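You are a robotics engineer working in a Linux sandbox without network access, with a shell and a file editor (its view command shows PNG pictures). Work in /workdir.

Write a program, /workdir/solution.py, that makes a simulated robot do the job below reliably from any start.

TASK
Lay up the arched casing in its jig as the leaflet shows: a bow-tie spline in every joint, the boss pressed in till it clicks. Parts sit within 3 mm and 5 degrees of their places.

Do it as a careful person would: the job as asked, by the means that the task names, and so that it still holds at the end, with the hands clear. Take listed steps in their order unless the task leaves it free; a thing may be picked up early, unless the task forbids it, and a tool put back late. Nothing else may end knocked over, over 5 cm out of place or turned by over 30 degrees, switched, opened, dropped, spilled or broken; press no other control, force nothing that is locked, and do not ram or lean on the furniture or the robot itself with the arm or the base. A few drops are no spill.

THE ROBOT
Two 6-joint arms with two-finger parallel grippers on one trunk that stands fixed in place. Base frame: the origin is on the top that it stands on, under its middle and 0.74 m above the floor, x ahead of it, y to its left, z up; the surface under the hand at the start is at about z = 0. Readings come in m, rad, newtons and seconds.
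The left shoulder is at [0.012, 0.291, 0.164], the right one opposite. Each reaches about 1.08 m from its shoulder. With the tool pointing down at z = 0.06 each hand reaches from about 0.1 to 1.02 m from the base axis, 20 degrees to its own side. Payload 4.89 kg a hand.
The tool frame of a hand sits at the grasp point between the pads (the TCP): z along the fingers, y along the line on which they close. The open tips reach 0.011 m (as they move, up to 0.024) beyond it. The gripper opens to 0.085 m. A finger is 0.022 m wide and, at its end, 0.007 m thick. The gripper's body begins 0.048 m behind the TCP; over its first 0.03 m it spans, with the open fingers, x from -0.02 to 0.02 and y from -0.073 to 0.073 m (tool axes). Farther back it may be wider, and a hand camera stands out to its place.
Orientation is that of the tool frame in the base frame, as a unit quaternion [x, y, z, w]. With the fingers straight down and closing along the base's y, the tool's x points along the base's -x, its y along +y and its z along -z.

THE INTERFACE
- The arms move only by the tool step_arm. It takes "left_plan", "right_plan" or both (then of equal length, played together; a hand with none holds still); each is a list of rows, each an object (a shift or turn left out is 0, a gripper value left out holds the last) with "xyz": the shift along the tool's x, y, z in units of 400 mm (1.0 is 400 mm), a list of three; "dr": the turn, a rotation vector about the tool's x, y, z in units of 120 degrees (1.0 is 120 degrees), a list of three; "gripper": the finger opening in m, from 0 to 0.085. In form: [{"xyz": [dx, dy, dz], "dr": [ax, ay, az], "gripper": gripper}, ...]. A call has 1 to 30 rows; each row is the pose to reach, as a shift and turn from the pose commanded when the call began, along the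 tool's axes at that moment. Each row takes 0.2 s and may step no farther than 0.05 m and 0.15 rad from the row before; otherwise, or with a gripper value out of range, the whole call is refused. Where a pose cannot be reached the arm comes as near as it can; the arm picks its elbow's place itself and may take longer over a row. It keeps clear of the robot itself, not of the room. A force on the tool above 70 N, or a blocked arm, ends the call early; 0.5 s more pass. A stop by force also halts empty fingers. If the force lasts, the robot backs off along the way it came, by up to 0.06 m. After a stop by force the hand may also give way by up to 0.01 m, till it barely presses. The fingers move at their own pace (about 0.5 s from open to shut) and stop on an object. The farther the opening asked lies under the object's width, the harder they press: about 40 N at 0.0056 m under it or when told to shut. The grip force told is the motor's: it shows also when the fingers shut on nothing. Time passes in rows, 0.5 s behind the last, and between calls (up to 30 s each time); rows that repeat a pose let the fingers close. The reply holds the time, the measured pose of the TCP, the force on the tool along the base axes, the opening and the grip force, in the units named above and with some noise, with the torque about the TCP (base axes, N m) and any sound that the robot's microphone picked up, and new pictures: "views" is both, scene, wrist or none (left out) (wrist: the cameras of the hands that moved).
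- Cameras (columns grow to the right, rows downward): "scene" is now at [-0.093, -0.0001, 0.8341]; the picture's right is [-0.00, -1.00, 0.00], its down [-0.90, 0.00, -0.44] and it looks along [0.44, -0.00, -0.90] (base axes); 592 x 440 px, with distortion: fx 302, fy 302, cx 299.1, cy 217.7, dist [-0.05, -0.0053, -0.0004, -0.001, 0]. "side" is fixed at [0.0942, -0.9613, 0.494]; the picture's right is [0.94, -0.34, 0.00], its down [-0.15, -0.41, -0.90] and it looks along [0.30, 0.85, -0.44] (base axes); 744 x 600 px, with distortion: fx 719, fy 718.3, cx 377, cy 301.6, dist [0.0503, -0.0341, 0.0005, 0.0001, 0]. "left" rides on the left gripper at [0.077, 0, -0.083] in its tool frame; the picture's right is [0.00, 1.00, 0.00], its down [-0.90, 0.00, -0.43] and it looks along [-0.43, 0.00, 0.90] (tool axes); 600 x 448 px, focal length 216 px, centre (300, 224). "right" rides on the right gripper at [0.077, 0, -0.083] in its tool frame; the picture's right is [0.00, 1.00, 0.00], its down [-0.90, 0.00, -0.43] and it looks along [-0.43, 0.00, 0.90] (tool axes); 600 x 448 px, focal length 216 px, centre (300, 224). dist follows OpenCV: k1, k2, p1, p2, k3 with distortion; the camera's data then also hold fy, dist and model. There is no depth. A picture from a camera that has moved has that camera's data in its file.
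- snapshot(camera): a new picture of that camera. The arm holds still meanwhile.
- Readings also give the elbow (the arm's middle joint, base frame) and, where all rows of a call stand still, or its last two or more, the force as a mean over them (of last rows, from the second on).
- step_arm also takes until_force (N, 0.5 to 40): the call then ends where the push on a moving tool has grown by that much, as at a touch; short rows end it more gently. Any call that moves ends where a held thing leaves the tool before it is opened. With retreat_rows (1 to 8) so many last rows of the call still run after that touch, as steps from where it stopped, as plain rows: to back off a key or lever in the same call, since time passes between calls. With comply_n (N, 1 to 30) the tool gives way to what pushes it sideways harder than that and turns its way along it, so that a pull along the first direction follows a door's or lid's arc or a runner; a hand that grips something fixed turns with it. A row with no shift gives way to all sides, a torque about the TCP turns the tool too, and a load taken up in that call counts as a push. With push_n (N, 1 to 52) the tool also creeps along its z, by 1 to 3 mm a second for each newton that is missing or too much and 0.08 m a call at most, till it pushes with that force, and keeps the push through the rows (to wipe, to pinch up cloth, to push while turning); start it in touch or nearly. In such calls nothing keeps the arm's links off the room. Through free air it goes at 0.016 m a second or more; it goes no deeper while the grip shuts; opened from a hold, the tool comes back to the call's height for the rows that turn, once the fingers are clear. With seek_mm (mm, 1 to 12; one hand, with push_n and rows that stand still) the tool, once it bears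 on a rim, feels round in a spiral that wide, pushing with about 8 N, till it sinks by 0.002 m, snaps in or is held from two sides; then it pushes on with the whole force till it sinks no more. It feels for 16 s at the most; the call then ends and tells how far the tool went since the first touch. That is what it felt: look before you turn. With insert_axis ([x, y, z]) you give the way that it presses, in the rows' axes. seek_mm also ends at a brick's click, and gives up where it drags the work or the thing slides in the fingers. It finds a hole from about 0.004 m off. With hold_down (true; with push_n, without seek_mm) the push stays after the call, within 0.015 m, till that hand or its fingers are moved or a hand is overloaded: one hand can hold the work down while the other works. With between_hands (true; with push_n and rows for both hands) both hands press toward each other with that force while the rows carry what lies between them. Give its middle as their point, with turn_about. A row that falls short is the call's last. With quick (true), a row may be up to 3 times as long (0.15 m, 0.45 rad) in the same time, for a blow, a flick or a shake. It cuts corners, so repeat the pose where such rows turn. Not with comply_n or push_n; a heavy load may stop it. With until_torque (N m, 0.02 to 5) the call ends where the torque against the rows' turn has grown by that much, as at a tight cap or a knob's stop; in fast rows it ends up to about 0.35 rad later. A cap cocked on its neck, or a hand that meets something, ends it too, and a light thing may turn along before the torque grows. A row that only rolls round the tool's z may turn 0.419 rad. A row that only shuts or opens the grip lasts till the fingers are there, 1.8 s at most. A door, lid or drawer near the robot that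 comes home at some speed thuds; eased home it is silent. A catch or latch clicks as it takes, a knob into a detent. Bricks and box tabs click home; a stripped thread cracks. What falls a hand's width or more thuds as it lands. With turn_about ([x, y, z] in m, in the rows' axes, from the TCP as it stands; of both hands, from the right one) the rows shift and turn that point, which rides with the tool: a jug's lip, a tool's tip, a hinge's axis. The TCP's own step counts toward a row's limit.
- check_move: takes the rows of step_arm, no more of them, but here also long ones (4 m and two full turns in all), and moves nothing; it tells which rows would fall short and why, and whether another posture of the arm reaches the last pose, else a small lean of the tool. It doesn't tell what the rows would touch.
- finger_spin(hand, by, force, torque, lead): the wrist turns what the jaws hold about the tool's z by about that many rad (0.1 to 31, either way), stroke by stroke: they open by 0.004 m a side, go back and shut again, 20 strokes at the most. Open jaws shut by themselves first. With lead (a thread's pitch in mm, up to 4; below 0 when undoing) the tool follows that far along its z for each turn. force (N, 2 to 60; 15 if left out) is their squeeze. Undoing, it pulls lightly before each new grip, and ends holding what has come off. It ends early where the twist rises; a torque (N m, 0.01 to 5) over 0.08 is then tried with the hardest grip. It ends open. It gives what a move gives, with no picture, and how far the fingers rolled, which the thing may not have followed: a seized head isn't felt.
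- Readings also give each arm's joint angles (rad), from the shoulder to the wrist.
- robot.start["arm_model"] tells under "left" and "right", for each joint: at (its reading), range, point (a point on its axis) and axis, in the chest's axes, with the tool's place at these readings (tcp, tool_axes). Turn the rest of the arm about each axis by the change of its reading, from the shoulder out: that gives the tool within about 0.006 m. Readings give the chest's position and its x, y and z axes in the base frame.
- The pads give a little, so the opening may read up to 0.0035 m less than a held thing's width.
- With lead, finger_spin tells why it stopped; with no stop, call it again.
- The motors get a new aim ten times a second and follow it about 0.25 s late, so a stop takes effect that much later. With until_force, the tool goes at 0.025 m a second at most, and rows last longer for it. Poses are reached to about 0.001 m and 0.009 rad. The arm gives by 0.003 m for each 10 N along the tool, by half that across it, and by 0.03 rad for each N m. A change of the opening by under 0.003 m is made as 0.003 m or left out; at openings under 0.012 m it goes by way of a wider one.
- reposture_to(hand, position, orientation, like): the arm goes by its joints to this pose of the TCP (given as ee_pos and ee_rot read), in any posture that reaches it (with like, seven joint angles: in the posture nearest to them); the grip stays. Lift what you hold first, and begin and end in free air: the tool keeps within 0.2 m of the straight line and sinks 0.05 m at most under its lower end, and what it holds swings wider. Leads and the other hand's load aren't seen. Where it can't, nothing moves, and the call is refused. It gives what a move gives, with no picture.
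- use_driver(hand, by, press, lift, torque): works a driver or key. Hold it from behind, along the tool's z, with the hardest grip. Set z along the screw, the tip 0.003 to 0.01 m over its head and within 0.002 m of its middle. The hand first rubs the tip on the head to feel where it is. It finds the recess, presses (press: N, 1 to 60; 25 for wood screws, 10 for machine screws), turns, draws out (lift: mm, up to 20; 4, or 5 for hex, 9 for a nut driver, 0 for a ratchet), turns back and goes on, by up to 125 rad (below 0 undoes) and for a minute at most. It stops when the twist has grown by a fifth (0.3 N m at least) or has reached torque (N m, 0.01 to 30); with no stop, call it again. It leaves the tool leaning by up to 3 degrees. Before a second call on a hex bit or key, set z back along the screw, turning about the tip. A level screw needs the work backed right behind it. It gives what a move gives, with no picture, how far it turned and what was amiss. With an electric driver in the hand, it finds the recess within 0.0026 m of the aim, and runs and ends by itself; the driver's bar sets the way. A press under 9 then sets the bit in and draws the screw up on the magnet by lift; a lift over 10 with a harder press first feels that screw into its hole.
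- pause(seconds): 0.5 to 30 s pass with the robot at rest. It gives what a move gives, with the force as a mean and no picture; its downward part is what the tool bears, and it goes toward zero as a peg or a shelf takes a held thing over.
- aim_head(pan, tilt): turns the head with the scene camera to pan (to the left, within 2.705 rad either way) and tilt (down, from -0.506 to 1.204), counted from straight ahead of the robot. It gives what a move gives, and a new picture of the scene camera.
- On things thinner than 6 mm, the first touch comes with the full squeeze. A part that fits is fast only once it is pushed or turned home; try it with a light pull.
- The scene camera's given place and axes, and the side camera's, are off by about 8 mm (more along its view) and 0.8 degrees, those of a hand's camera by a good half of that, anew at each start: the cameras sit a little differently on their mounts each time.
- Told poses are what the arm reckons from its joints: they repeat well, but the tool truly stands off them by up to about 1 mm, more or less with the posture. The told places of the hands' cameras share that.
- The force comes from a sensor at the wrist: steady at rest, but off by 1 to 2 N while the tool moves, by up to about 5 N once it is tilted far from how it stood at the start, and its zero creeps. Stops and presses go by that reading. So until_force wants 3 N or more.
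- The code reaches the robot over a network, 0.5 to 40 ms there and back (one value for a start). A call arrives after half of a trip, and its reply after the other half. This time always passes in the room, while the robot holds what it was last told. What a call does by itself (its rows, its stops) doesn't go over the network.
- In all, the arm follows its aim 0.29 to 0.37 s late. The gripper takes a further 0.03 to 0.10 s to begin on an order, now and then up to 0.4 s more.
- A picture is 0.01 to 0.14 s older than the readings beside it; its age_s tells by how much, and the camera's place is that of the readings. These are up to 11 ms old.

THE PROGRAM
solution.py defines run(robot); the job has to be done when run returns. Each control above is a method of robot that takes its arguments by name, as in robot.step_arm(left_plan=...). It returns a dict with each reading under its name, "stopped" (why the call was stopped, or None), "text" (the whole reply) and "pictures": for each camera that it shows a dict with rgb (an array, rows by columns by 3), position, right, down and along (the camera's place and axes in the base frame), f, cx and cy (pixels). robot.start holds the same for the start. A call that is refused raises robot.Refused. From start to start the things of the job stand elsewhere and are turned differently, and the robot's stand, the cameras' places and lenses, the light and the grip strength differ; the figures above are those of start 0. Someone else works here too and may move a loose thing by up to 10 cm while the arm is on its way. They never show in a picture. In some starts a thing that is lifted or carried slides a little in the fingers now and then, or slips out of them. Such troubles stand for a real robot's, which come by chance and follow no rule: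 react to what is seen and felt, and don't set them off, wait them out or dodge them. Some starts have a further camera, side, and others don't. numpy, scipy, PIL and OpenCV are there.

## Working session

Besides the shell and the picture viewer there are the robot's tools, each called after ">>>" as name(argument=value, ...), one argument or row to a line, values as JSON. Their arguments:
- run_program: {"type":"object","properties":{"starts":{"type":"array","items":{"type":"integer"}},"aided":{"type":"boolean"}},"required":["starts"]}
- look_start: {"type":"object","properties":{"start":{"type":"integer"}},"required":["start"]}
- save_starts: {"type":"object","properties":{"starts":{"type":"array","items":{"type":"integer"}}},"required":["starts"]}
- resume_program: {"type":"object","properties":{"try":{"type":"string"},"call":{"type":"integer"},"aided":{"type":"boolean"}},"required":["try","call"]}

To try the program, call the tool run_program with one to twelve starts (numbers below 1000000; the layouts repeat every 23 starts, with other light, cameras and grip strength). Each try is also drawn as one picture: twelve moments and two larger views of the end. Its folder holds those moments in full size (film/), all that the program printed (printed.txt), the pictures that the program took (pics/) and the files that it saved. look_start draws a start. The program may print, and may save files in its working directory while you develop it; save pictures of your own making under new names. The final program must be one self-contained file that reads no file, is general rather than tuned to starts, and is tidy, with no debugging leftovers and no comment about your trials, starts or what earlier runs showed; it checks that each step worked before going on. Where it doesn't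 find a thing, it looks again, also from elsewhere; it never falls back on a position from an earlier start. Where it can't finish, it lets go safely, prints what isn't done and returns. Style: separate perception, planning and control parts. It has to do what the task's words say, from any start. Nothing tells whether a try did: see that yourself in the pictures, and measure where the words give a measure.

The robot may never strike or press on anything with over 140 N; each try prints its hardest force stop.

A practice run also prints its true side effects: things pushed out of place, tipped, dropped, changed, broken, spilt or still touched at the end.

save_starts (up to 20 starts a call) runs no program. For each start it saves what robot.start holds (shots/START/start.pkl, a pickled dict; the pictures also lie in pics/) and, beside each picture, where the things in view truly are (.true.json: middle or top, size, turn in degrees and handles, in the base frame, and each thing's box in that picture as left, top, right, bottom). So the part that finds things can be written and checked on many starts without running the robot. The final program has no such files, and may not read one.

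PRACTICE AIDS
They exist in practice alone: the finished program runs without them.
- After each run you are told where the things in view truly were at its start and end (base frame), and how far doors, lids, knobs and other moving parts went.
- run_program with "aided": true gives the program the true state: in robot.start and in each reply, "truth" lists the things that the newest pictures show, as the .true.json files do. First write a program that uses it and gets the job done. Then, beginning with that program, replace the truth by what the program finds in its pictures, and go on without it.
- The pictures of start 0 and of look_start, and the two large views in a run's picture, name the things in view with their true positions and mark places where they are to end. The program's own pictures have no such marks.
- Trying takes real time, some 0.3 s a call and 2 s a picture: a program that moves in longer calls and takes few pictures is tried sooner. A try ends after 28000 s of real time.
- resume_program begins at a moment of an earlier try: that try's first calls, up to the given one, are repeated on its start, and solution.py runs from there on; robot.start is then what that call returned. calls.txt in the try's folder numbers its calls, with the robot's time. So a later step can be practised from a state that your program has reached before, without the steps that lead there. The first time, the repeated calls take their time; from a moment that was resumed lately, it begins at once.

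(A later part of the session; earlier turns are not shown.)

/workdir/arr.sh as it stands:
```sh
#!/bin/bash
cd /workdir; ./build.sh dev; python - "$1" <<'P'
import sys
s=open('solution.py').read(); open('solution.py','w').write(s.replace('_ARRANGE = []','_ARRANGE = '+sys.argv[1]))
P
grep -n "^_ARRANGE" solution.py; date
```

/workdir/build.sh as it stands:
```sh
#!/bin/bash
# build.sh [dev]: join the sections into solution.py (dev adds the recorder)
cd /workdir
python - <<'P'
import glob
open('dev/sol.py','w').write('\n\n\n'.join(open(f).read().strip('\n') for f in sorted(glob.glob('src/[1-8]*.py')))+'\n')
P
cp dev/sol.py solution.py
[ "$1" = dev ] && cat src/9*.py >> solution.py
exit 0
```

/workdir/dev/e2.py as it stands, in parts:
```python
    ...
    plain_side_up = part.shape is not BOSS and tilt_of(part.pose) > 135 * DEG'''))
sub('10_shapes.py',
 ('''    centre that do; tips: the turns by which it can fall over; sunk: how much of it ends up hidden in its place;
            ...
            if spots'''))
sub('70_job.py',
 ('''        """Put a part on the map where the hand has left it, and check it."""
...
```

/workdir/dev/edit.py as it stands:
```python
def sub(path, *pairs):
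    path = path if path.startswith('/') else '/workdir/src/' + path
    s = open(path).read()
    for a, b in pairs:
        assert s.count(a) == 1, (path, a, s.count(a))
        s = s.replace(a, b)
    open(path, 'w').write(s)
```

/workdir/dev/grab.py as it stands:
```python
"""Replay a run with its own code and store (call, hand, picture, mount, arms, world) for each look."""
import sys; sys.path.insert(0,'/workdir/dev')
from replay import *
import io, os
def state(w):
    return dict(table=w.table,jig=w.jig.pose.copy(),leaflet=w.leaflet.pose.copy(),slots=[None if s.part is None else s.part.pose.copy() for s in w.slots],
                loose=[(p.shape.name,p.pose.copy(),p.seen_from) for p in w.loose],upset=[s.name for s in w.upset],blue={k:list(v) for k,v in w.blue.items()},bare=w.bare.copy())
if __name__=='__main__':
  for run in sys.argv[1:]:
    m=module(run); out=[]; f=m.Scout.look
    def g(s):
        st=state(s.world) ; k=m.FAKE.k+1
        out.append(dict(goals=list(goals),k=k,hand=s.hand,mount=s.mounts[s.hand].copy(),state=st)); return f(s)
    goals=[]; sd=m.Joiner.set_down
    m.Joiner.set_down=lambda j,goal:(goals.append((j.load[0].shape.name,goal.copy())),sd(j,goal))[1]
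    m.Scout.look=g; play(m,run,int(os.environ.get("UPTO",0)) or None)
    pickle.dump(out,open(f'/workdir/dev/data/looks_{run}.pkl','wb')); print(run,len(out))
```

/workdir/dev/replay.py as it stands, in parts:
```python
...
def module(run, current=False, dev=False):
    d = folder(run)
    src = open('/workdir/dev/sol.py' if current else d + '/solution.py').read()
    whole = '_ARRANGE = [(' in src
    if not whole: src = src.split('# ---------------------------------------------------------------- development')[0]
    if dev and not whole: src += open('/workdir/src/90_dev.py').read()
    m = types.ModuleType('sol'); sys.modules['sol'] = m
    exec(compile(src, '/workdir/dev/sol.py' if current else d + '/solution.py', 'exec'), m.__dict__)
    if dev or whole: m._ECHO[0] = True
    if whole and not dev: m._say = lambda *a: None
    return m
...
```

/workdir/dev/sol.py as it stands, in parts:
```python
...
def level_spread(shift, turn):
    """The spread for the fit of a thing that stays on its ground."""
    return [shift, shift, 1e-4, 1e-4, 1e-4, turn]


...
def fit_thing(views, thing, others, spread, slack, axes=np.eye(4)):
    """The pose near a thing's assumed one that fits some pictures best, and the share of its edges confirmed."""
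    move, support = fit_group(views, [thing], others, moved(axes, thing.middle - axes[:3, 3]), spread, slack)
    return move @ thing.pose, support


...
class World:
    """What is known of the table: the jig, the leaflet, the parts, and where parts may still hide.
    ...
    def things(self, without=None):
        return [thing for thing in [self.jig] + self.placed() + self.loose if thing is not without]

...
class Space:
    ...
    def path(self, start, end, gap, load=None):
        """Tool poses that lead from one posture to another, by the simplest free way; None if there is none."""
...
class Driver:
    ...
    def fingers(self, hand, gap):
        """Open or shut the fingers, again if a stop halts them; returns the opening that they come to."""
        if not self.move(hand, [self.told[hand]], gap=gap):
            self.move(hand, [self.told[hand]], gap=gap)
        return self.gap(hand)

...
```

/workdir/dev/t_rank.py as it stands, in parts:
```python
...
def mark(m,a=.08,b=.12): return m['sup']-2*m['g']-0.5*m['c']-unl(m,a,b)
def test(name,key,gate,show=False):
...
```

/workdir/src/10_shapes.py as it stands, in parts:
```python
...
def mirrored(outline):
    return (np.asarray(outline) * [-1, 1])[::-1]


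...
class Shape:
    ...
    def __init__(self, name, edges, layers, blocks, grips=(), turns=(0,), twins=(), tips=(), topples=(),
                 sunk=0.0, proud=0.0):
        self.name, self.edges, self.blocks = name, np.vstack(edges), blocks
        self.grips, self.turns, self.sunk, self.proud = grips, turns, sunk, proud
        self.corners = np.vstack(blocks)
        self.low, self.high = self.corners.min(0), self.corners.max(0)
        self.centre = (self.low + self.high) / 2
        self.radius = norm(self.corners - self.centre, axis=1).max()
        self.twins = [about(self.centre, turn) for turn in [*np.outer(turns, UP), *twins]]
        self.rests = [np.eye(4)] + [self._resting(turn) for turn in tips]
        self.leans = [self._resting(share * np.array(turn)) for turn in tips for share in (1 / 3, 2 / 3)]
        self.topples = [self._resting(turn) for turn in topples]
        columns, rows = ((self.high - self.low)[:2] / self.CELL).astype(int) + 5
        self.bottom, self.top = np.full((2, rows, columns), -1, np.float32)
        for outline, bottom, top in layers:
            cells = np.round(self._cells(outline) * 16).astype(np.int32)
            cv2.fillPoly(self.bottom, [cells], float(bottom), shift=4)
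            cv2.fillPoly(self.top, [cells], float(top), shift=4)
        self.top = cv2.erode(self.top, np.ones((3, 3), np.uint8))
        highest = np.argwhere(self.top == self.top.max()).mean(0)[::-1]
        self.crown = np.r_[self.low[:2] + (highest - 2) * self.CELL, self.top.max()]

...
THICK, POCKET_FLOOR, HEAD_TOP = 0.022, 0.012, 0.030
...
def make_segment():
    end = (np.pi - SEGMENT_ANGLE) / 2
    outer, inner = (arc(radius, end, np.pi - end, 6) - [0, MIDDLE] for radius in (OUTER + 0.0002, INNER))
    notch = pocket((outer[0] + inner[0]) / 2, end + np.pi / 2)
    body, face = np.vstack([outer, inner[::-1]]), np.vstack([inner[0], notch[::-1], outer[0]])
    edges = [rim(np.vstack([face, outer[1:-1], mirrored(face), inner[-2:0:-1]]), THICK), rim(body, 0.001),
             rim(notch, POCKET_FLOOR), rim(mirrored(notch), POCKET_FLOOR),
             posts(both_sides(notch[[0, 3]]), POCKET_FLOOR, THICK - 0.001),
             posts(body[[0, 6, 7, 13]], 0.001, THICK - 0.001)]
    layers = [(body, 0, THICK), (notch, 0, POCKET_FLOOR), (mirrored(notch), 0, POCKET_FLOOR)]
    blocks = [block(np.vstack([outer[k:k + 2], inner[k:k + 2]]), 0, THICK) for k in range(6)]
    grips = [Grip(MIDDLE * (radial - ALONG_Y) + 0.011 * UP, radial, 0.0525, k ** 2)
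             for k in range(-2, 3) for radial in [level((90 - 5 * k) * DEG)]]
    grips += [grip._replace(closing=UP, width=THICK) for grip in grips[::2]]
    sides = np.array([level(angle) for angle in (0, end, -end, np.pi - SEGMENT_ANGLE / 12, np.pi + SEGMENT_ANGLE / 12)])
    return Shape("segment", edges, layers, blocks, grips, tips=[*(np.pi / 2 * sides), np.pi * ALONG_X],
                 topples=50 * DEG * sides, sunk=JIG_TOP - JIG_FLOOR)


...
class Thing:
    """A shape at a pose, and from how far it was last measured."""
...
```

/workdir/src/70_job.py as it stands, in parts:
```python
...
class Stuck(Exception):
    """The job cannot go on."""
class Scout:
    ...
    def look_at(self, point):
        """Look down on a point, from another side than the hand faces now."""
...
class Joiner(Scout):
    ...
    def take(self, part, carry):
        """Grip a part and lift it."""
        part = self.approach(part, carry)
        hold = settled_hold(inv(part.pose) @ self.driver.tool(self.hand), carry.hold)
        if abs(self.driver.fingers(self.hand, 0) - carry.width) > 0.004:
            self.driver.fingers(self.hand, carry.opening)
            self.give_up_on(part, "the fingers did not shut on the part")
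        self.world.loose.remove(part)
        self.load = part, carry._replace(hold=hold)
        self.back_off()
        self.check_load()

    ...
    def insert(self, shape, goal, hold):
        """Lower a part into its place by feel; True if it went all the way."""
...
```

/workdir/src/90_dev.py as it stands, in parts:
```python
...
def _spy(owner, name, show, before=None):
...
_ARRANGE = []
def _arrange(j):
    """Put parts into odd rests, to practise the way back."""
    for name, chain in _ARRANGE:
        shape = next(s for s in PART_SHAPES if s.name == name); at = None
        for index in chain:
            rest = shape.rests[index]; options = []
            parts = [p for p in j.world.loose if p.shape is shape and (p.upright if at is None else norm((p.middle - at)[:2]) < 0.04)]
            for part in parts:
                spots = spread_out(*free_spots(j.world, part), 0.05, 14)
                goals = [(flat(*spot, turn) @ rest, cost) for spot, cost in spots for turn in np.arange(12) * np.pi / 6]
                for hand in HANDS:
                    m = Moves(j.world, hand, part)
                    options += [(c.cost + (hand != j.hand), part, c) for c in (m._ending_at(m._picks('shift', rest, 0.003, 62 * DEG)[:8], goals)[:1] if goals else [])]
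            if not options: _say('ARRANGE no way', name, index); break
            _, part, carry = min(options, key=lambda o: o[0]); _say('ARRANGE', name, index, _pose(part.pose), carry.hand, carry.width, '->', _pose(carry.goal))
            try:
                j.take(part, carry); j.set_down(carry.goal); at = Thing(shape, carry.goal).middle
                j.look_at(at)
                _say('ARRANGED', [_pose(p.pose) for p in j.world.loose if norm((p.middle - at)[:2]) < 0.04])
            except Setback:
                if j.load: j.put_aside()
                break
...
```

```bash
cd /workdir/dev; cat > t_rank2.py <<'E'
from t_rank import *
for j in range(6):
  for lam in (1,2):
    for a,b in ((0.08,0),(0.08,0.06),(0.08,0.12)):
        test(f'j{j} l{lam} a{a} b{b}',lambda m:mark(m,a,b)+lam*m['r'][j]+sum(s for s,_ in m['e'])+lam*sum(r[j] for r in m['er']),lambda m:mark(m,a,0)>0.45)
E
python t_rank2.py | sed "s/'//g" | cut -c1-230
```

```text
j0 l1 a0.08 b0 {ok: 648, none: 14, nocand: 7, bad: 52} | boss down:2+0/19 boss flat:3+0/39 boss side1:3+2/21 impost down:2+0/2 impost flat:4+0/66 segment down:22+0/42 segment flat:0+1/193 segment side3:5+0/10 segment side5:10+2/74
j0 l1 a0.08 b0.06 {ok: 646, none: 14, nocand: 7, bad: 54} | boss down:2+0/19 boss flat:3+0/39 boss side1:3+2/21 impost down:2+0/2 impost flat:3+0/66 segment down:25+0/42 segment flat:0+1/193 segment side3:5+0/10 segment side5:10+2
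j0 l1 a0.08 b0.12 {ok: 643, none: 14, nocand: 7, bad: 57} | boss down:2+0/19 boss flat:3+0/39 boss side1:3+2/21 impost down:2+0/2 impost flat:3+0/66 segment down:28+0/42 segment flat:0+1/193 segment side3:5+0/10 segment side5:10+2
j0 l2 a0.08 b0 {ok: 634, none: 14, nocand: 7, bad: 66} | boss down:2+0/19 boss flat:4+0/39 boss side1:2+2/21 impost down:2+0/2 impost flat:5+0/66 segment down:31+0/42 segment flat:0+1/193 segment side3:5+0/10 segment side5:14+2/74
j0 l2 a0.08 b0.06 {ok: 634, none: 14, nocand: 7, bad: 66} | boss down:2+0/19 boss flat:4+0/39 boss side1:2+2/21 impost down:2+0/2 impost flat:5+0/66 segment down:31+0/42 segment flat:0+1/193 segment side3:5+0/10 segment side5:14+2
j0 l2 a0.08 b0.12 {ok: 634, none: 14, nocand: 7, bad: 66} | boss down:2+0/19 boss flat:4+0/39 boss side1:2+2/21 impost down:2+0/2 impost flat:5+0/66 segment down:31+0/42 segment flat:0+1/193 segment side3:5+0/10 segment side5:14+2
j1 l1 a0.08 b0 {ok: 641, none: 14, nocand: 7, bad: 59} | boss down:3+0/19 boss flat:3+0/39 boss side1:3+2/21 impost down:2+0/2 impost flat:5+0/66 segment down:24+0/42 segment flat:0+1/193 segment side3:6+0/10 segment side5:12+2/74
j1 l1 a0.08 b0.06 {ok: 640, none: 14, nocand: 7, bad: 60} | boss down:3+0/19 boss flat:3+0/39 boss side1:3+2/21 impost down:2+0/2 impost flat:4+0/66 segment down:26+0/42 segment flat:0+1/193 segment side3:6+0/10 segment side5:12+2
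j1 l1 a0.08 b0.12 {ok: 637, none: 14, nocand: 7, bad: 63} | boss down:3+0/19 boss flat:3+0/39 boss side1:3+2/21 impost down:2+0/2 impost flat:4+0/66 segment down:29+0/42 segment flat:0+1/193 segment side3:6+0/10 segment side5:12+2
j1 l2 a0.08 b0 {ok: 630, none: 14, nocand: 7, bad: 70} | boss down:4+0/19 boss flat:3+0/39 boss side1:4+2/21 impost down:2+0/2 impost flat:6+0/66 segment down:31+0/42 segment flat:0+1/193 segment side3:5+0/10 segment side5:14+2/74
j1 l2 a0.08 b0.06 {ok: 630, none: 14, nocand: 7, bad: 70} | boss down:4+0/19 boss flat:3+0/39 boss side1:4+2/21 impost down:2+0/2 impost flat:6+0/66 segment down:31+0/42 segment flat:0+1/193 segment side3:5+0/10 segment side5:14+2
j1 l2 a0.08 b0.12 {ok: 630, none: 14, nocand: 7, bad: 70} | boss down:4+0/19 boss flat:3+0/39 boss side1:4+2/21 impost down:2+0/2 impost flat:6+0/66 segment down:31+0/42 segment flat:0+1/193 segment side3:5+0/10 segment side5:14+2
j2 l1 a0.08 b0 {ok: 658, none: 14, nocand: 7, bad: 42} | boss down:2+0/19 boss flat:1+0/39 boss side1:0+2/21 impost down:1+0/2 impost flat:2+0/66 segment down:24+0/42 segment flat:0+1/193 segment side3:5+0/10 segment side5:6+2/74 
j2 l1 a0.08 b0.06 {ok: 654, none: 14, nocand: 7, bad: 46} | boss down:2+0/19 boss flat:1+0/39 boss side1:0+2/21 impost down:2+0/2 impost flat:2+0/66 segment down:27+0/42 segment flat:0+1/193 segment side3:5+0/10 segment side5:6+2/
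j2 l1 a0.08 b0.12 {ok: 651, none: 14, nocand: 7, bad: 49} | boss down:2+0/19 boss flat:1+0/39 boss side1:0+2/21 impost down:2+0/2 impost flat:2+0/66 segment down:30+0/42 segment flat:0+1/193 segment side3:5+0/10 segment side5:6+2/
j2 l2 a0.08 b0 {ok: 642, none: 14, nocand: 7, bad: 58} | boss down:3+0/19 boss flat:2+0/39 boss side1:0+2/21 impost down:1+0/2 impost flat:5+0/66 segment down:31+0/42 segment flat:0+1/193 segment side3:5+0/10 segment side5:11+2/74
j2 l2 a0.08 b0.06 {ok: 642, none: 14, nocand: 7, bad: 58} | boss down:3+0/19 boss flat:2+0/39 boss side1:0+2/21 impost down:1+0/2 impost flat:5+0/66 segment down:31+0/42 segment flat:0+1/193 segment side3:5+0/10 segment side5:11+2
j2 l2 a0.08 b0.12 {ok: 642, none: 14, nocand: 7, bad: 58} | boss down:3+0/19 boss flat:2+0/39 boss side1:0+2/21 impost down:1+0/2 impost flat:5+0/66 segment down:31+0/42 segment flat:0+1/193 segment side3:5+0/10 segment side5:11+2
j3 l1 a0.08 b0 {ok: 651, none: 14, nocand: 7, bad: 49} | boss down:1+0/19 boss side1:2+2/21 impost down:2+0/2 impost flat:5+0/66 segment down:24+0/42 segment flat:0+1/193 segment side3:6+0/10 segment side5:8+2/74 spline flat:0+1/2
j3 l1 a0.08 b0.06 {ok: 648, none: 14, nocand: 7, bad: 52} | boss down:1+0/19 boss side1:2+2/21 impost down:2+0/2 impost flat:4+0/66 segment down:28+0/42 segment flat:0+1/193 segment side3:6+0/10 segment side5:8+2/74 spline flat:0+
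j3 l1 a0.08 b0.12 {ok: 647, none: 14, nocand: 7, bad: 53} | boss down:1+0/19 boss side1:2+2/21 impost down:2+0/2 impost flat:4+0/66 segment down:29+0/42 segment flat:0+1/193 segment side3:6+0/10 segment side5:8+2/74 spline flat:0+
j3 l2 a0.08 b0 {ok: 635, none: 14, nocand: 7, bad: 65} | boss down:2+0/19 boss flat:1+0/39 boss side1:3+2/21 impost down:2+0/2 impost flat:6+0/66 segment down:31+0/42 segment flat:0+1/193 segment side3:5+0/10 segment side5:15+2/74
j3 l2 a0.08 b0.06 {ok: 635, none: 14, nocand: 7, bad: 65} | boss down:2+0/19 boss flat:1+0/39 boss side1:3+2/21 impost down:2+0/2 impost flat:6+0/66 segment down:31+0/42 segment flat:0+1/193 segment side3:5+0/10 segment side5:15+2
j3 l2 a0.08 b0.12 {ok: 635, none: 14, nocand: 7, bad: 65} | boss down:2+0/19 boss flat:1+0/39 boss side1:3+2/21 impost down:2+0/2 impost flat:6+0/66 segment down:31+0/42 segment flat:0+1/193 segment side3:5+0/10 segment side5:15+2
j4 l1 a0.08 b0 {ok: 650, none: 14, nocand: 7, bad: 50} | boss down:4+0/19 boss flat:1+0/39 boss side1:3+2/21 impost down:2+0/2 impost flat:2+0/66 segment down:24+0/42 segment flat:0+1/193 segment side3:6+0/10 segment side5:7+2/74 
j4 l1 a0.08 b0.06 {ok: 649, none: 14, nocand: 7, bad: 51} | boss down:4+0/19 boss flat:1+0/39 boss side1:3+2/21 impost down:2+0/2 impost flat:2+0/66 segment down:25+0/42 segment flat:0+1/193 segment side3:6+0/10 segment side5:7+2/
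j4 l1 a0.08 b0.12 {ok: 645, none: 14, nocand: 7, bad: 55} | boss down:4+0/19 boss flat:1+0/39 boss side1:3+2/21 impost down:2+0/2 impost flat:2+0/66 segment down:29+0/42 segment flat:0+1/193 segment side3:6+0/10 segment side5:7+2/
j4 l2 a0.08 b0 {ok: 637, none: 14, nocand: 7, bad: 63} | boss down:4+0/19 boss flat:3+0/39 boss side1:1+2/21 impost down:2+0/2 impost flat:5+0/66 segment down:31+0/42 segment flat:0+1/193 segment side3:5+0/10 segment side5:11+2/74
j4 l2 a0.08 b0.06 {ok: 637, none: 14, nocand: 7, bad: 63} | boss down:4+0/19 boss flat:3+0/39 boss side1:1+2/21 impost down:2+0/2 impost flat:5+0/66 segment down:31+0/42 segment flat:0+1/193 segment side3:5+0/10 segment side5:11+2
j4 l2 a0.08 b0.12 {ok: 637, none: 14, nocand: 7, bad: 63} | boss down:4+0/19 boss flat:3+0/39 boss side1:1+2/21 impost down:2+0/2 impost flat:5+0/66 segment down:31+0/42 segment flat:0+1/193 segment side3:5+0/10 segment side5:11+2
j5 l1 a0.08 b0 {ok: 646, none: 14, nocand: 7, bad: 54} | boss down:4+0/19 boss flat:1+0/39 boss side1:3+2/21 impost down:2+0/2 impost flat:3+0/66 segment down:24+0/42 segment flat:0+1/193 segment side3:6+0/10 segment side5:10+2/74
j5 l1 a0.08 b0.06 {ok: 643, none: 14, nocand: 7, bad: 57} | boss down:4+0/19 boss flat:1+0/39 boss side1:3+2/21 impost down:2+0/2 impost flat:3+0/66 segment down:27+0/42 segment flat:0+1/193 segment side3:6+0/10 segment side5:10+2
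j5 l1 a0.08 b0.12 {ok: 642, none: 14, nocand: 7, bad: 58} | boss down:4+0/19 boss flat:1+0/39 boss side1:3+2/21 impost down:2+0/2 impost flat:2+0/66 segment down:29+0/42 segment flat:0+1/193 segment side3:6+0/10 segment side5:10+2
j5 l2 a0.08 b0 {ok: 632, none: 14, nocand: 7, bad: 68} | boss down:4+0/19 boss flat:2+0/39 boss side1:3+2/21 impost down:2+0/2 impost flat:5+0/66 segment down:31+0/42 segment flat:0+1/193 segment side3:5+0/10 segment side5:15+2/74
j5 l2 a0.08 b0.06 {ok: 632, none: 14, nocand: 7, bad: 68} | boss down:4+0/19 boss flat:2+0/39 boss side1:3+2/21 impost down:2+0/2 impost flat:5+0/66 segment down:31+0/42 segment flat:0+1/193 segment side3:5+0/10 segment side5:15+2
j5 l2 a0.08 b0.12 {ok: 632, none: 14, nocand: 7, bad: 68} | boss down:4+0/19 boss flat:2+0/39 boss side1:3+2/21 impost down:2+0/2 impost flat:5+0/66 segment down:31+0/42 segment flat:0+1/193 segment side3:5+0/10 segment side5:15+2
```

```bash
cd /workdir/dev; cat > t_rank3.py <<'E'
from t_rank import *
np.set_printoptions(precision=2,suppress=True,linewidth=200)
for S in ('segment','impost','keystone'):
 for kind in (S+' flat',S+' down'):
  rows=[]
  for d in D:
    if d['kind']!=kind: continue
    u=[m for m in d['cs'] if m['shape']==S and m['tilt']<20]; dn=[m for m in d['cs'] if m['shape']==S and m['tilt']>150]
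    if u and dn:
        u=max(u,key=lambda m:m['sup']); dn=max(dn,key=lambda m:m['sup'])
        rows.append([dn['sup']-u['sup'],dn['r'][2]-u['r'][2],dn['r'][2],u['r'][2],dn['sup'],u['sup'],u['n']/dn['n']])
  if rows: print(kind,len(rows),'dsup drec rec_dn rec_up sup_dn sup_up nratio'); print(np.percentile(rows,[0,10,50,90,100],axis=0))
E
python t_rank3.py
```

```text
segment flat 184 dsup drec rec_dn rec_up sup_dn sup_up nratio
[[-0.32 -0.68  0.21  0.63  0.58  0.63  1.41]
 [-0.08 -0.45  0.34  0.71  0.76  0.83  1.77]
 [-0.01 -0.37  0.39  0.77  0.88  0.88  2.11]
 [ 0.04 -0.33  0.48  0.91  0.93  0.92  2.45]
 [ 0.19 -0.27  0.62  0.98  0.98  0.95  2.93]]
segment down 35 dsup drec rec_dn rec_up sup_dn sup_up nratio
[[ 0.03 -0.42  0.47  0.76  0.64  0.44  1.38]
 [ 0.18 -0.4   0.54  0.86  0.78  0.48  1.65]
 [ 0.23 -0.28  0.64  0.93  0.89  0.65  2.01]
 [ 0.35 -0.18  0.72  0.96  0.95  0.72  2.52]
 [ 0.4  -0.09  0.78  0.99  0.97  0.76  2.61]]
impost flat 65 dsup drec rec_dn rec_up sup_dn sup_up nratio
[[-0.23 -0.2   0.35  0.41  0.62  0.74  0.92]
 [-0.18 -0.15  0.4   0.47  0.73  0.84  0.97]
 [-0.1  -0.08  0.49  0.58  0.82  0.91  1.16]
 [ 0.   -0.03  0.63  0.74  0.88  0.94  1.28]
 [ 0.08  0.01  0.77  0.82  0.92  0.96  1.54]]
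impost down 2 dsup drec rec_dn rec_up sup_dn sup_up nratio
[[ 0.24 -0.02  0.82  0.84  0.91  0.6   1.13]
 [ 0.25 -0.01  0.83  0.84  0.91  0.61  1.15]
 [ 0.27  0.04  0.88  0.84  0.92  0.64  1.24]
 [ 0.3   0.08  0.93  0.85  0.92  0.67  1.33]
 [ 0.3   0.1   0.95  0.85  0.92  0.68  1.35]]
keystone flat 25 dsup drec rec_dn rec_up sup_dn sup_up nratio
[[-0.32 -0.6   0.26  0.76  0.46  0.63  2.11]
 [-0.24 -0.53  0.34  0.86  0.51  0.7   2.19]
 [-0.2  -0.47  0.42  0.92  0.55  0.75  2.25]
 [-0.16 -0.44  0.53  0.97  0.62  0.8   2.52]
 [-0.   -0.42  0.56  0.98  0.68  0.82  2.61]]
```

```bash
cd /workdir/dev; python - <<'E'
from edit import sub
sub('10_shapes.py',
('''    layers = [(body, 0, THICK), (notch, 0, POCKET_FLOOR), (mirrored(notch), 0, POCKET_FLOOR)]
    blocks''','''    layers = [(body, 0.001, THICK), (notch, 0.001, POCKET_FLOOR), (mirrored(notch), 0.001, POCKET_FLOOR)]
    blocks'''))
s=open('../src/10_shapes.py').read()
# one rule for all shapes: the solid used for hiding starts at the lowest modelled rim
s=s.replace('''    layers = [(body, 0.001, THICK), (notch, 0.001, POCKET_FLOOR), (mirrored(notch), 0.001, POCKET_FLOOR)]
    blocks''','''    layers = [(body, 0, THICK), (notch, 0, POCKET_FLOOR), (mirrored(notch), 0, POCKET_FLOOR)]
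    blocks''')
s=s.replace("cv2.fillPoly(self.bottom, [cells], float(bottom), shift=4)","cv2.fillPoly(self.bottom, [cells], float(max(bottom, self.edges[..., 2].min())), shift=4)")
open('../src/10_shapes.py','w').write(s)
E
../build.sh dev
(sh -c 'R="12:12 12:14 12:16 12:19 13:0 13:3 13:7 13:12 13:16 13:20 15:30 15:31"; python t_cands.py $R; python t_recall.py $R' > /tmp/t1.txt 2>&1 &); sh -c 'R="17:0 17:5 17:8 17:3 15:33"; python t_cands.py $R; python t_recall.py $R' > /dev/null; while pgrep -f "t_recall|t_cands" >/dev/null; do sleep 5; done; python t_rank3.py
```

```text
segment flat 185 dsup drec rec_dn rec_up sup_dn sup_up nratio
[[-0.34 -0.33  0.42  0.63  0.56  0.57  1.25]
 [-0.1  -0.24  0.5   0.71  0.74  0.82  1.32]
 [-0.03 -0.21  0.56  0.77  0.85  0.88  1.47]
 [ 0.02 -0.18  0.7   0.91  0.9   0.92  1.57]
 [ 0.17 -0.11  0.78  0.98  0.97  0.95  1.71]]
segment down 35 dsup drec rec_dn rec_up sup_dn sup_up nratio
[[ 0.15 -0.01  0.78  0.76  0.71  0.44  1.16]
 [ 0.2   0.01  0.89  0.86  0.78  0.48  1.25]
 [ 0.26  0.02  0.95  0.93  0.89  0.65  1.35]
 [ 0.33  0.03  0.97  0.96  0.95  0.72  1.52]
 [ 0.4   0.06  0.99  0.99  0.96  0.76  1.68]]
impost flat 65 dsup drec rec_dn rec_up sup_dn sup_up nratio
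[[-0.23 -0.2   0.35  0.41  0.62  0.74  0.92]
 [-0.18 -0.15  0.4   0.47  0.73  0.84  0.97]
 [-0.1  -0.08  0.49  0.58  0.82  0.91  1.16]
 [ 0.   -0.03  0.63  0.74  0.88  0.94  1.28]
 [ 0.08  0.01  0.77  0.82  0.92  0.96  1.54]]
impost down 2 dsup drec rec_dn rec_up sup_dn sup_up nratio
[[ 0.24 -0.02  0.82  0.84  0.91  0.6   1.13]
 [ 0.25 -0.01  0.83  0.84  0.91  0.61  1.15]
 [ 0.27  0.04  0.88  0.84  0.92  0.64  1.24]
 [ 0.3   0.08  0.93  0.85  0.92  0.67  1.33]
 [ 0.3   0.1   0.95  0.85  0.92  0.68  1.35]]
keystone flat 25 dsup drec rec_dn rec_up sup_dn sup_up nratio
[[-0.32 -0.6   0.26  0.76  0.46  0.63  2.11]
 [-0.24 -0.53  0.34  0.86  0.51  0.7   2.19]
 [-0.2  -0.47  0.42  0.92  0.55  0.75  2.25]
 [-0.16 -0.44  0.53  0.97  0.62  0.8   2.52]
 [-0.   -0.42  0.56  0.98  0.68  0.82  2.61]]
```

```bash
cd /workdir/dev; cat > t_rank2.py <<'E'
from t_rank import *
test('old',lambda m:mark(m)+sum(s for s,_ in m['e']),lambda m:mark(m)>0.45)
for j in (2,3,4):
  for lam in (0.5,1,1.5):
    for a,b in ((0.08,0),(0.16,0)):
        test(f'j{j} l{lam} a{a}',lambda m:mark(m,a,b)+lam*m['r'][j]+sum(s for s,_ in m['e'])+lam*sum(r[j] for r in m['er']),lambda m:mark(m,.08,0)>0.45)
E
python t_rank2.py | sed "s/'//g; s/segment/seg/g; s/none: [0-9]*,//; s/nocand: [0-9]*,\?//; s/+[0-9]\//\//g; s/ [a-z]* [a-z0-9]*:0\/[0-9]*//g" | cut -c1-190
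```

```text
old {ok: 686,   bad: 13} | boss down:1/19 boss side1:3/21 impost down:2/2 seg side3:1/10 seg side5:4/75 spline flat:1/208 spline side1:1/4
j2 l0.5 a0.08 {ok: 691,  bad: 11, } | boss down:1/19 boss flat:1/39 boss side1:2/21 impost down:2/2 impost flat:1/66 seg flat:1/191 seg side5:2/75 spline side1:1/4
j2 l0.5 a0.16 {ok: 689,   bad: 13} | boss down:4/19 boss flat:1/39 boss side1:2/21 impost down:2/2 impost flat:1/66 seg side5:2/75 spline side1:1/4
j2 l1 a0.08 {ok: 692,  bad: 10, } | boss down:2/19 boss flat:1/39 impost down:1/2 impost flat:2/66 seg down:1/43 seg flat:1/191 seg side5:1/75 spline side1:1/4
j2 l1 a0.16 {ok: 688,   bad: 14} | boss down:4/19 boss flat:1/39 boss side1:1/21 impost down:2/2 impost flat:2/66 seg down:2/43 seg side5:1/75 spline side1:1/4
j2 l1.5 a0.08 {ok: 688,  bad: 14, } | boss down:2/19 boss flat:1/39 impost down:1/2 impost flat:5/66 seg down:2/43 seg flat:1/191 seg side5:1/75 spline side1:1/4
j2 l1.5 a0.16 {ok: 687,   bad: 15} | boss down:4/19 boss flat:1/39 boss side1:1/21 impost down:1/2 impost flat:3/66 seg down:3/43 seg side5:1/75 spline side1:1/4
j3 l0.5 a0.08 {ok: 690,  bad: 12, } | boss down:1/19 boss side1:2/21 impost down:2/2 impost flat:2/66 seg flat:1/191 seg side3:1/10 seg side5:2/75 spline side1:1/4
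j3 l0.5 a0.16 {ok: 687,   bad: 15} | boss down:4/19 boss side1:3/21 impost down:2/2 impost flat:1/66 seg down:1/43 seg side3:1/10 seg side5:2/75 spline side1:1/4
j3 l1 a0.08 {ok: 687,   bad: 15} | boss down:2/19 boss side1:2/21 impost down:2/2 impost flat:5/66 seg down:1/43 seg side5:2/75 spline side1:1/4
j3 l1 a0.16 {ok: 685,   bad: 17} | boss down:3/19 boss side1:2/21 impost down:2/2 impost flat:4/66 seg down:3/43 seg side5:2/75 spline side1:1/4
j3 l1.5 a0.08 {ok: 687,   bad: 15} | boss down:2/19 boss side1:2/21 impost down:2/2 impost flat:5/66 seg down:2/43 seg side5:1/75 spline side1:1/4
j3 l1.5 a0.16 {ok: 685,   bad: 17} | boss down:3/19 boss side1:2/21 impost down:2/2 impost flat:5/66 seg down:3/43 seg side5:1/75 spline side1:1/4
j4 l0.5 a0.08 {ok: 689,  bad: 13, } | boss down:3/19 boss flat:1/39 boss side1:2/21 impost down:2/2 impost flat:1/66 seg flat:1/191 seg side5:2/75 spline side1:1/4
j4 l0.5 a0.16 {ok: 686,   bad: 16} | boss down:5/19 boss flat:1/39 boss side1:3/21 impost down:2/2 impost flat:1/66 seg down:1/43 seg side5:2/75 spline side1:1/4
j4 l1 a0.08 {ok: 687,   bad: 15} | boss down:4/19 boss flat:1/39 boss side1:3/21 impost down:2/2 impost flat:2/66 seg down:1/43 seg side5:1/75 spline side1:1/4
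j4 l1 a0.16 {ok: 684,   bad: 18} | boss down:6/19 boss flat:1/39 boss side1:3/21 impost down:2/2 impost flat:2/66 seg down:2/43 seg side5:1/75 spline side1:1/4
j4 l1.5 a0.08 {ok: 685,   bad: 17} | boss down:4/19 boss flat:2/39 boss side1:1/21 impost down:2/2 impost flat:4/66 seg down:2/43 seg side5:1/75 spline side1:1/4
j4 l1.5 a0.16 {ok: 684,   bad: 18} | boss down:6/19 boss flat:1/39 boss side1:2/21 impost down:2/2 impost flat:2/66 seg down:3/43 seg side5:1/75 spline side1:1/4
```

```bash
cd /workdir; python - <<'E'
s=open('src/90_dev.py').read()
s=s.replace('''    for name, chain in _ARRANGE:
        shape = next''','''    identify = World._identify
    def keep(w, view, signed, blob, shapes, expected=None):
        if not expected or expected.upright: return identify(w, view, signed, blob, shapes, expected)
        return Thing(expected.shape, fit_thing([view], expected, w.things(), level_spread(0.004, 0.12), 0.005)[0], 0.1)
    World._identify = keep
    for name, chain in _ARRANGE:
        if name == 'stop': raise Stuck('arranged')
        shape = next''')
s=s.replace('''                j.look_at(at)
''','''                for _ in range(4 if index and _ARRANGE[-1][0] == 'stop' else 1): j.look_at(at)
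''')
s=s.replace('''                break
_spy(Scout, 'survey\'''','''                break
    World._identify = identify
_spy(Scout, 'survey\'''')
open('src/90_dev.py','w').write(s)
import sys; sys.path.insert(0,'dev')
from edit import sub
sub('70_job.py',('''        if abs(self.driver.fingers(self.hand, 0) - carry.width) > 0.004:''','''        if abs(self.driver.fingers(self.hand, 0) - carry.width) > (0.004 if part.upright else 0.008):'''))
E
./arr.sh "[('impost',[1,5,2,0,3]),('impost',[4,5]),('keystone',[1,5,3,0,2]),('segment',[2,1]),('segment',[3,4]),('stop',[])]"
```

```text
2205:_ARRANGE = [('impost',[1,5,2,0,3]),('impost',[4,5]),('keystone',[1,5,3,0,2]),('segment',[2,1]),('segment',[3,4]),('stop',[])]
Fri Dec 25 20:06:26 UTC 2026
```

>>> run_program(
  starts=[1,2,4,6],
  aided=true,
)

```text
start 1: the program ran to its end; ended at 303 s after 145 calls; force stops 0; side effects: none; picture: runs/018_start1/film.png
truly, at the start (base frame, m): tapered keystone middle [0.004, -0.264, 0.015], turned -56.0 degrees; reeded impost block middle [0.376, -0.469, 0.011], turned 126.0 degrees; reeded impost block middle [0.507, -0.454, 0.011], turned -120.0 degrees; curved casing segment middle [0.12, 0.055, 0.011], turned -83.0 degrees; curved casing segment middle [0.194, 0.305, 0.011], turned 106.0 degrees; curved casing segment middle [0.245, 0.167, 0.011], turned 5.0 degrees; curved casing segment middle [0.39, 0.262, 0.011], turned -58.0 degrees; bow-tie spline middle [0.209, -0.456, 0.012], turned -164.0 degrees; bow-tie spline middle [0.264, -0.426, 0.012], turned -174.0 degrees; bow-tie spline middle [0.268, -0.595, 0.012], turned 85.0 degrees; bow-tie spline middle [0.12, -0.109, 0.012], turned -160.0 degrees; bow-tie spline middle [0.485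, -0.552, 0.012], turned 26.0 degrees; bow-tie spline middle [0.529, -0.379, 0.012], turned -29.0 degrees; round walnut boss middle [0.191, -0.551, 0.01], turned -152.0 degrees; leaflet middle [0.628, -0.114, 0.133], turned -92.0 degrees; glued panel middle [0.4, -0.98, 0.07], turned 0.0 degrees
truly, at the end (base frame, m): tapered keystone middle [0.045, -0.228, 0.013], turned 90.0 degrees; reeded impost block middle [0.376, -0.469, 0.011], turned 126.0 degrees; reeded impost block middle [0.567, -0.488, 0.024], turned 0.0 degrees; curved casing segment middle [0.12, 0.055, 0.011], turned -83.0 degrees; curved casing segment middle [0.194, 0.305, 0.011], turned 106.0 degrees; curved casing segment middle [0.245, 0.167, 0.011], turned 5.0 degrees; curved casing segment middle [0.424, 0.205, 0.052], turned -50.0 degrees; bow-tie spline middle [0.209, -0.456, 0.012], turned -164.0 degrees; bow-tie spline middle [0.264, -0.426, 0.012], turned -174.0 degrees; bow-tie spline middle [0.268, -0.595, 0.012], turned 85.0 degrees; bow-tie spline middle [0.12, -0.109, 0.012], turned -160.0 degrees; bow-tie spline middle [0.485, -0.552, 0.012], turned 26.0 degrees; bow-tie spline middle [0.529, -0.379, 0.012], turned -29.0 degrees; round walnut boss middle [0.191, -0.551, 0.01], turned -152.0 degrees
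Stopped: arranged.
Not done: keystone, right impost, left impost, lower right segment, upper right segment, lower left segment, upper left segment, bottom right spline, middle right spline, top right spline, bottom left spline, middle left spline, top left spline, boss.
145 calls 221 s real 19 s cpu #120 a part is not where it was

start 2: the program ran to its end; ended at 384 s after 195 calls; force stops 0; side effects: none; picture: runs/018_start2/film.png
truly, at the start (base frame, m): tapered keystone middle [0.37, -0.366, 0.015], turned 174.0 degrees; reeded impost block middle [0.235, -0.228, 0.011], turned -164.0 degrees; reeded impost block middle [0.502, -0.221, 0.011], turned 51.0 degrees; curved casing segment middle [0.095, 0.203, 0.011], turned 56.0 degrees; curved casing segment middle [0.192, 0.45, 0.011], turned -86.0 degrees; curved casing segment middle [0.385, 0.375, 0.011], turned -3.0 degrees; curved casing segment middle [0.416, 0.568, 0.011], turned 72.0 degrees; bow-tie spline middle [0.223, -0.47, 0.012], turned -54.0 degrees; bow-tie spline middle [0.391, -0.196, 0.012], turned 79.0 degrees; bow-tie spline middle [0.151, -0.284, 0.012], turned -23.0 degrees; bow-tie spline middle [0.394, -0.286, 0.012], turned -38.0 degrees; bow-tie spline middle [0.114, -0.104, 0.012], turned -1.0 degrees; bow-tie spline middle [0.587, -0.28, 0.012], turned 99.0 degrees; round walnut boss middle [0.163, -0.02, 0.01], turned 32.0 degrees; leaflet middle [0.61, 0.091, 0.133], turned -89.0 degrees
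truly, at the end (base frame, m): tapered keystone middle [0.37, -0.366, 0.015], turned 174.0 degrees; reeded impost block middle [0.257, -0.263, 0.011], turned 60.0 degrees; reeded impost block middle [0.529, -0.202, 0.024], turned 0.0 degrees; curved casing segment middle [0.095, 0.203, 0.011], turned 56.0 degrees; curved casing segment middle [0.192, 0.45, 0.011], turned -86.0 degrees; curved casing segment middle [0.387, 0.42, 0.011], turned 137.0 degrees; curved casing segment middle [0.338, 0.549, 0.03], turned 120.0 degrees; bow-tie spline middle [0.223, -0.47, 0.012], turned -54.0 degrees; bow-tie spline middle [0.391, -0.196, 0.012], turned 79.0 degrees; bow-tie spline middle [0.151, -0.284, 0.012], turned -23.0 degrees; bow-tie spline middle [0.394, -0.286, 0.012], turned -38.0 degrees; bow-tie spline middle [0.114, -0.104, 0.012], turned -1.0 degrees; bow-tie spline middle [0.587, -0.28, 0.012], turned 99.0 degrees; round walnut boss middle [0.163, -0.02, 0.01], turned 32.0 degrees
Stopped: arranged.
Not done: keystone, right impost, left impost, lower right segment, upper right segment, lower left segment, upper left segment, bottom right spline, middle right spline, top right spline, bottom left spline, middle left spline, top left spline, boss.
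195 calls 296 s real 27 s cpu #115 a part is not where it was; #193 a part is not where it was

start 4: the program ran to its end; ended at 300 s after 150 calls; force stops 0; side effects: none; picture: runs/018_start4/film.png
truly, at the start (base frame, m): tapered keystone middle [0.391, -0.399, 0.015], turned 71.0 degrees; reeded impost block middle [0.522, -0.465, 0.011], turned -107.0 degrees; reeded impost block middle [0.487, -0.574, 0.011], turned 97.0 degrees; curved casing segment middle [0.361, 0.146, 0.011], turned 0.0 degrees; curved casing segment middle [0.202, 0.214, 0.011], turned -38.0 degrees; curved casing segment middle [0.585, 0.146, 0.011], turned -6.0 degrees; curved casing segment middle [0.441, 0.321, 0.011], turned 33.0 degrees; bow-tie spline middle [0.284, -0.406, 0.012], turned 40.0 degrees; bow-tie spline middle [0.264, -0.543, 0.012], turned -50.0 degrees; bow-tie spline middle [0.424, -0.521, 0.012], turned -34.0 degrees; bow-tie spline middle [0.135, -0.528, 0.012], turned -26.0 degrees; bow-tie spline middle [0.065, -0.257, 0.012], turned -147.0 degrees; bow-tie spline middle [0.286, -0.608, 0.012], turned 22.0 degrees; round walnut boss middle [0.155, -0.271, 0.01], turned 108.0 degrees; leaflet middle [0.608, -0.171, 0.133], turned -92.0 degrees; glued panel middle [0.4, -0.98, 0.07], turned 0.0 degrees
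truly, at the end (base frame, m): tapered keystone middle [0.391, -0.399, 0.015], turned 71.0 degrees; reeded impost block middle [0.571, -0.478, 0.024], turned 0.0 degrees; reeded impost block middle [0.55, -0.588, 0.011], turned 180.0 degrees; curved casing segment middle [0.361, 0.146, 0.011], turned 0.0 degrees; curved casing segment middle [0.202, 0.214, 0.011], turned -38.0 degrees; curved casing segment middle [0.546, 0.178, 0.052], turned -11.0 degrees; curved casing segment middle [0.448, 0.323, 0.011], turned 36.0 degrees; bow-tie spline middle [0.284, -0.406, 0.012], turned 40.0 degrees; bow-tie spline middle [0.264, -0.543, 0.012], turned -50.0 degrees; bow-tie spline middle [0.424, -0.521, 0.012], turned -34.0 degrees; bow-tie spline middle [0.135, -0.528, 0.012], turned -26.0 degrees; bow-tie spline middle [0.065, -0.257, 0.012], turned -147.0 degrees; bow-tie spline middle [0.286, -0.608, 0.012], turned 22.0 degrees; round walnut boss middle [0.155, -0.271, 0.01], turned 108.0 degrees
Stopped: arranged.
Not done: keystone, right impost, left impost, lower right segment, upper right segment, lower left segment, upper left segment, bottom right spline, middle right spline, top right spline, bottom left spline, middle left spline, top left spline, boss.
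150 calls 230 s real 25 s cpu #139 there is no room for the fingers; #148 slip

start 6: the program ran to its end; ended at 293 s after 156 calls; force stops 0; side effects: none; picture: runs/018_start6/film.png
truly, at the start (base frame, m): tapered keystone middle [0.411, -0.235, 0.015], turned -65.0 degrees; reeded impost block middle [0.409, -0.339, 0.011], turned -80.0 degrees; reeded impost block middle [0.604, -0.297, 0.011], turned 97.0 degrees; curved casing segment middle [0.102, 0.247, 0.011], turned -5.0 degrees; curved casing segment middle [0.211, 0.376, 0.011], turned 63.0 degrees; curved casing segment middle [0.473, 0.347, 0.011], turned 1.0 degrees; curved casing segment middle [0.349, 0.447, 0.011], turned 164.0 degrees; bow-tie spline middle [0.105, 0.009, 0.012], turned 162.0 degrees; bow-tie spline middle [0.184, -0.318, 0.012], turned -95.0 degrees; bow-tie spline middle [0.157, -0.152, 0.012], turned 144.0 degrees; bow-tie spline middle [0.374, -0.474, 0.012], turned -168.0 degrees; bow-tie spline middle [0.27, -0.159, 0.012], turned -1.0 degrees; bow-tie spline middle [0.325, -0.429, 0.012], turned 12.0 degrees; round walnut boss middle [0.536, -0.29, 0.01], turned 153.0 degrees; leaflet middle [0.621, 0.015, 0.133], turned -93.0 degrees
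truly, at the end (base frame, m): tapered keystone middle [0.411, -0.235, 0.015], turned -65.0 degrees; reeded impost block middle [0.446, -0.391, 0.011], turned 12.0 degrees; reeded impost block middle [0.604, -0.297, 0.011], turned 97.0 degrees; curved casing segment middle [0.102, 0.247, 0.011], turned -5.0 degrees; curved casing segment middle [0.211, 0.376, 0.011], turned 63.0 degrees; curved casing segment middle [0.494, 0.395, 0.03], turned 56.0 degrees; curved casing segment middle [0.347, 0.457, 0.011], turned 61.0 degrees; bow-tie spline middle [0.105, 0.009, 0.012], turned 162.0 degrees; bow-tie spline middle [0.184, -0.318, 0.012], turned -95.0 degrees; bow-tie spline middle [0.157, -0.152, 0.012], turned 144.0 degrees; bow-tie spline middle [0.374, -0.474, 0.012], turned -168.0 degrees; bow-tie spline middle [0.27, -0.159, 0.012], turned -1.0 degrees; bow-tie spline middle [0.325, -0.429, 0.012], turned 12.0 degrees; round walnut boss middle [0.536, -0.29, 0.01], turned 153.0 degrees
Stopped: arranged.
Not done: keystone, right impost, left impost, lower right segment, upper right segment, lower left segment, upper left segment, bottom right spline, middle right spline, top right spline, bottom left spline, middle left spline, top left spline, boss.
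156 calls 230 s real 25 s cpu #93 slip; #108 slip
```

```bash
cd /workdir/runs; for s in 1 2 4 6; do echo "--- $s"; grep -E "ARRANGE |SETBACK" 018_start$s/log.txt | sed -E 's/\.[0-9]([,) ])/\1/g' | cut -c1-120; done; cd ../dev; (python grab.py 18:1 18:2 >/dev/null &) ; python grab.py 18:4 18:6 | grep 18:
```

```text
--- 1
#37 ARRANGE impost 1 (506,-453,-0 yaw-120 tilt0) right 0.06 -> (566,-477,24 yaw0 tilt90)
#61 ARRANGE no way impost 5
#61 ARRANGE no way impost 4
#61 ARRANGE keystone 1 (2,-264,-0 yaw-56 tilt0) left 0.058 -> (71,-228,39 yaw90 tilt90)
#90 ARRANGE keystone 5 (71,-229,39 yaw90 tilt90) left 0.058 -> (44,-228,28 yaw90 tilt170)
#112 ARRANGE no way keystone 3
#112 ARRANGE segment 2 (393,263,-0 yaw-57 tilt0) right 0.0525 -> (434,220,53 yaw-20 tilt90)
#120 SETBACK a part is not where it was
#120 ARRANGE segment 3 (393,263,-0 yaw-57 tilt0) right 0.0525 -> (431,222,53 yaw-39 tilt90)
#142 ARRANGE no way segment 4
--- 2
#36 ARRANGE impost 1 (503,-222,-0 yaw51 tilt0) right 0.06 -> (528,-191,24 yaw0 tilt90)
#60 ARRANGE no way impost 5
#60 ARRANGE impost 4 (235,-230,-0 yaw-164 tilt0) left 0.048 -> (268,-237,30 yaw165 tilt90)
#86 ARRANGE impost 5 (267,-238,30 yaw26 tilt90) left 0.048 -> (258,-262,22 yaw60 tilt180)
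#108 ARRANGE keystone 1 (369,-365,-0 yaw174 tilt0) right 0.058 -> (405,-404,39 yaw60 tilt90)
#115 SETBACK a part is not where it was
#115 ARRANGE segment 2 (412,569,-0 yaw71 tilt0) left 0.0525 -> (429,545,53 yaw69 tilt90)
#142 ARRANGE segment 1 (428,541,53 yaw69 tilt90) left 0.022 -> (328,542,33 yaw120 tilt90)
#165 ARRANGE segment 3 (385,377,0 yaw-2 tilt0) left 0.0525 -> (426,396,53 yaw80 tilt90)
#190 ARRANGE segment 4 (431,392,53 yaw82 tilt90) left 0.022 -> (519,494,26 yaw-123 tilt90)
#193 SETBACK a part is not where it was
--- 4
#38 ARRANGE impost 1 (521,-465,-0 yaw-107 tilt0) right 0.06 -> (570,-466,24 yaw0 tilt90)
#63 ARRANGE no way impost 5
#63 ARRANGE impost 4 (486,-574,-0 yaw97 tilt0) right 0.048 -> (531,-577,30 yaw-45 tilt90)
#86 ARRANGE impost 5 (531,-578,30 yaw-27 tilt90) right 0.048 -> (550,-587,22 yaw180 tilt180)
#108 ARRANGE no way keystone 1
#108 ARRANGE segment 2 (585,148,-0 yaw-6 tilt0) right 0.0525 -> (557,191,53 yaw-20 tilt90)
#132 ARRANGE segment 1 (554,190,53 yaw-22 tilt90) left 0.022 -> (640,163,33 yaw0 tilt90)
#139 SETBACK there is no room for the fingers
#139 ARRANGE segment 3 (438,323,-0 yaw33 tilt0) left 0.0525 -> (499,359,53 yaw-69 tilt90)
#148 SETBACK a part slipped out of the fingers
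--- 6
#40 ARRANGE impost 1 (408,-338,-0 yaw-79 tilt0) right 0.06 -> (443,-348,24 yaw30 tilt90)
#63 ARRANGE impost 5 (442,-348,24 yaw30 tilt90) right 0.06 -> (459,-388,22 yaw30 tilt180)
#85 ARRANGE impost 2 (459,-388,22 yaw30 tilt180) right 0.048 -> (480,-418,30 yaw-135 tilt90)
#93 SETBACK a part slipped out of the fingers
#93 ARRANGE no way impost 4
#93 ARRANGE no way keystone 1
#93 ARRANGE segment 2 (347,443,-0 yaw163 tilt0) left 0.0525 -> (378,487,53 yaw129 tilt90)
#108 SETBACK a part slipped out of the fingers
#108 ARRANGE segment 3 (473,351,-0 yaw0 tilt0) left 0.0525 -> (478,409,53 yaw-69 tilt90)
#130 ARRANGE segment 4 (475,404,53 yaw-78 tilt90) left 0.022 -> (508,395,26 yaw56 tilt90)
18:4 28
18:6 29
```

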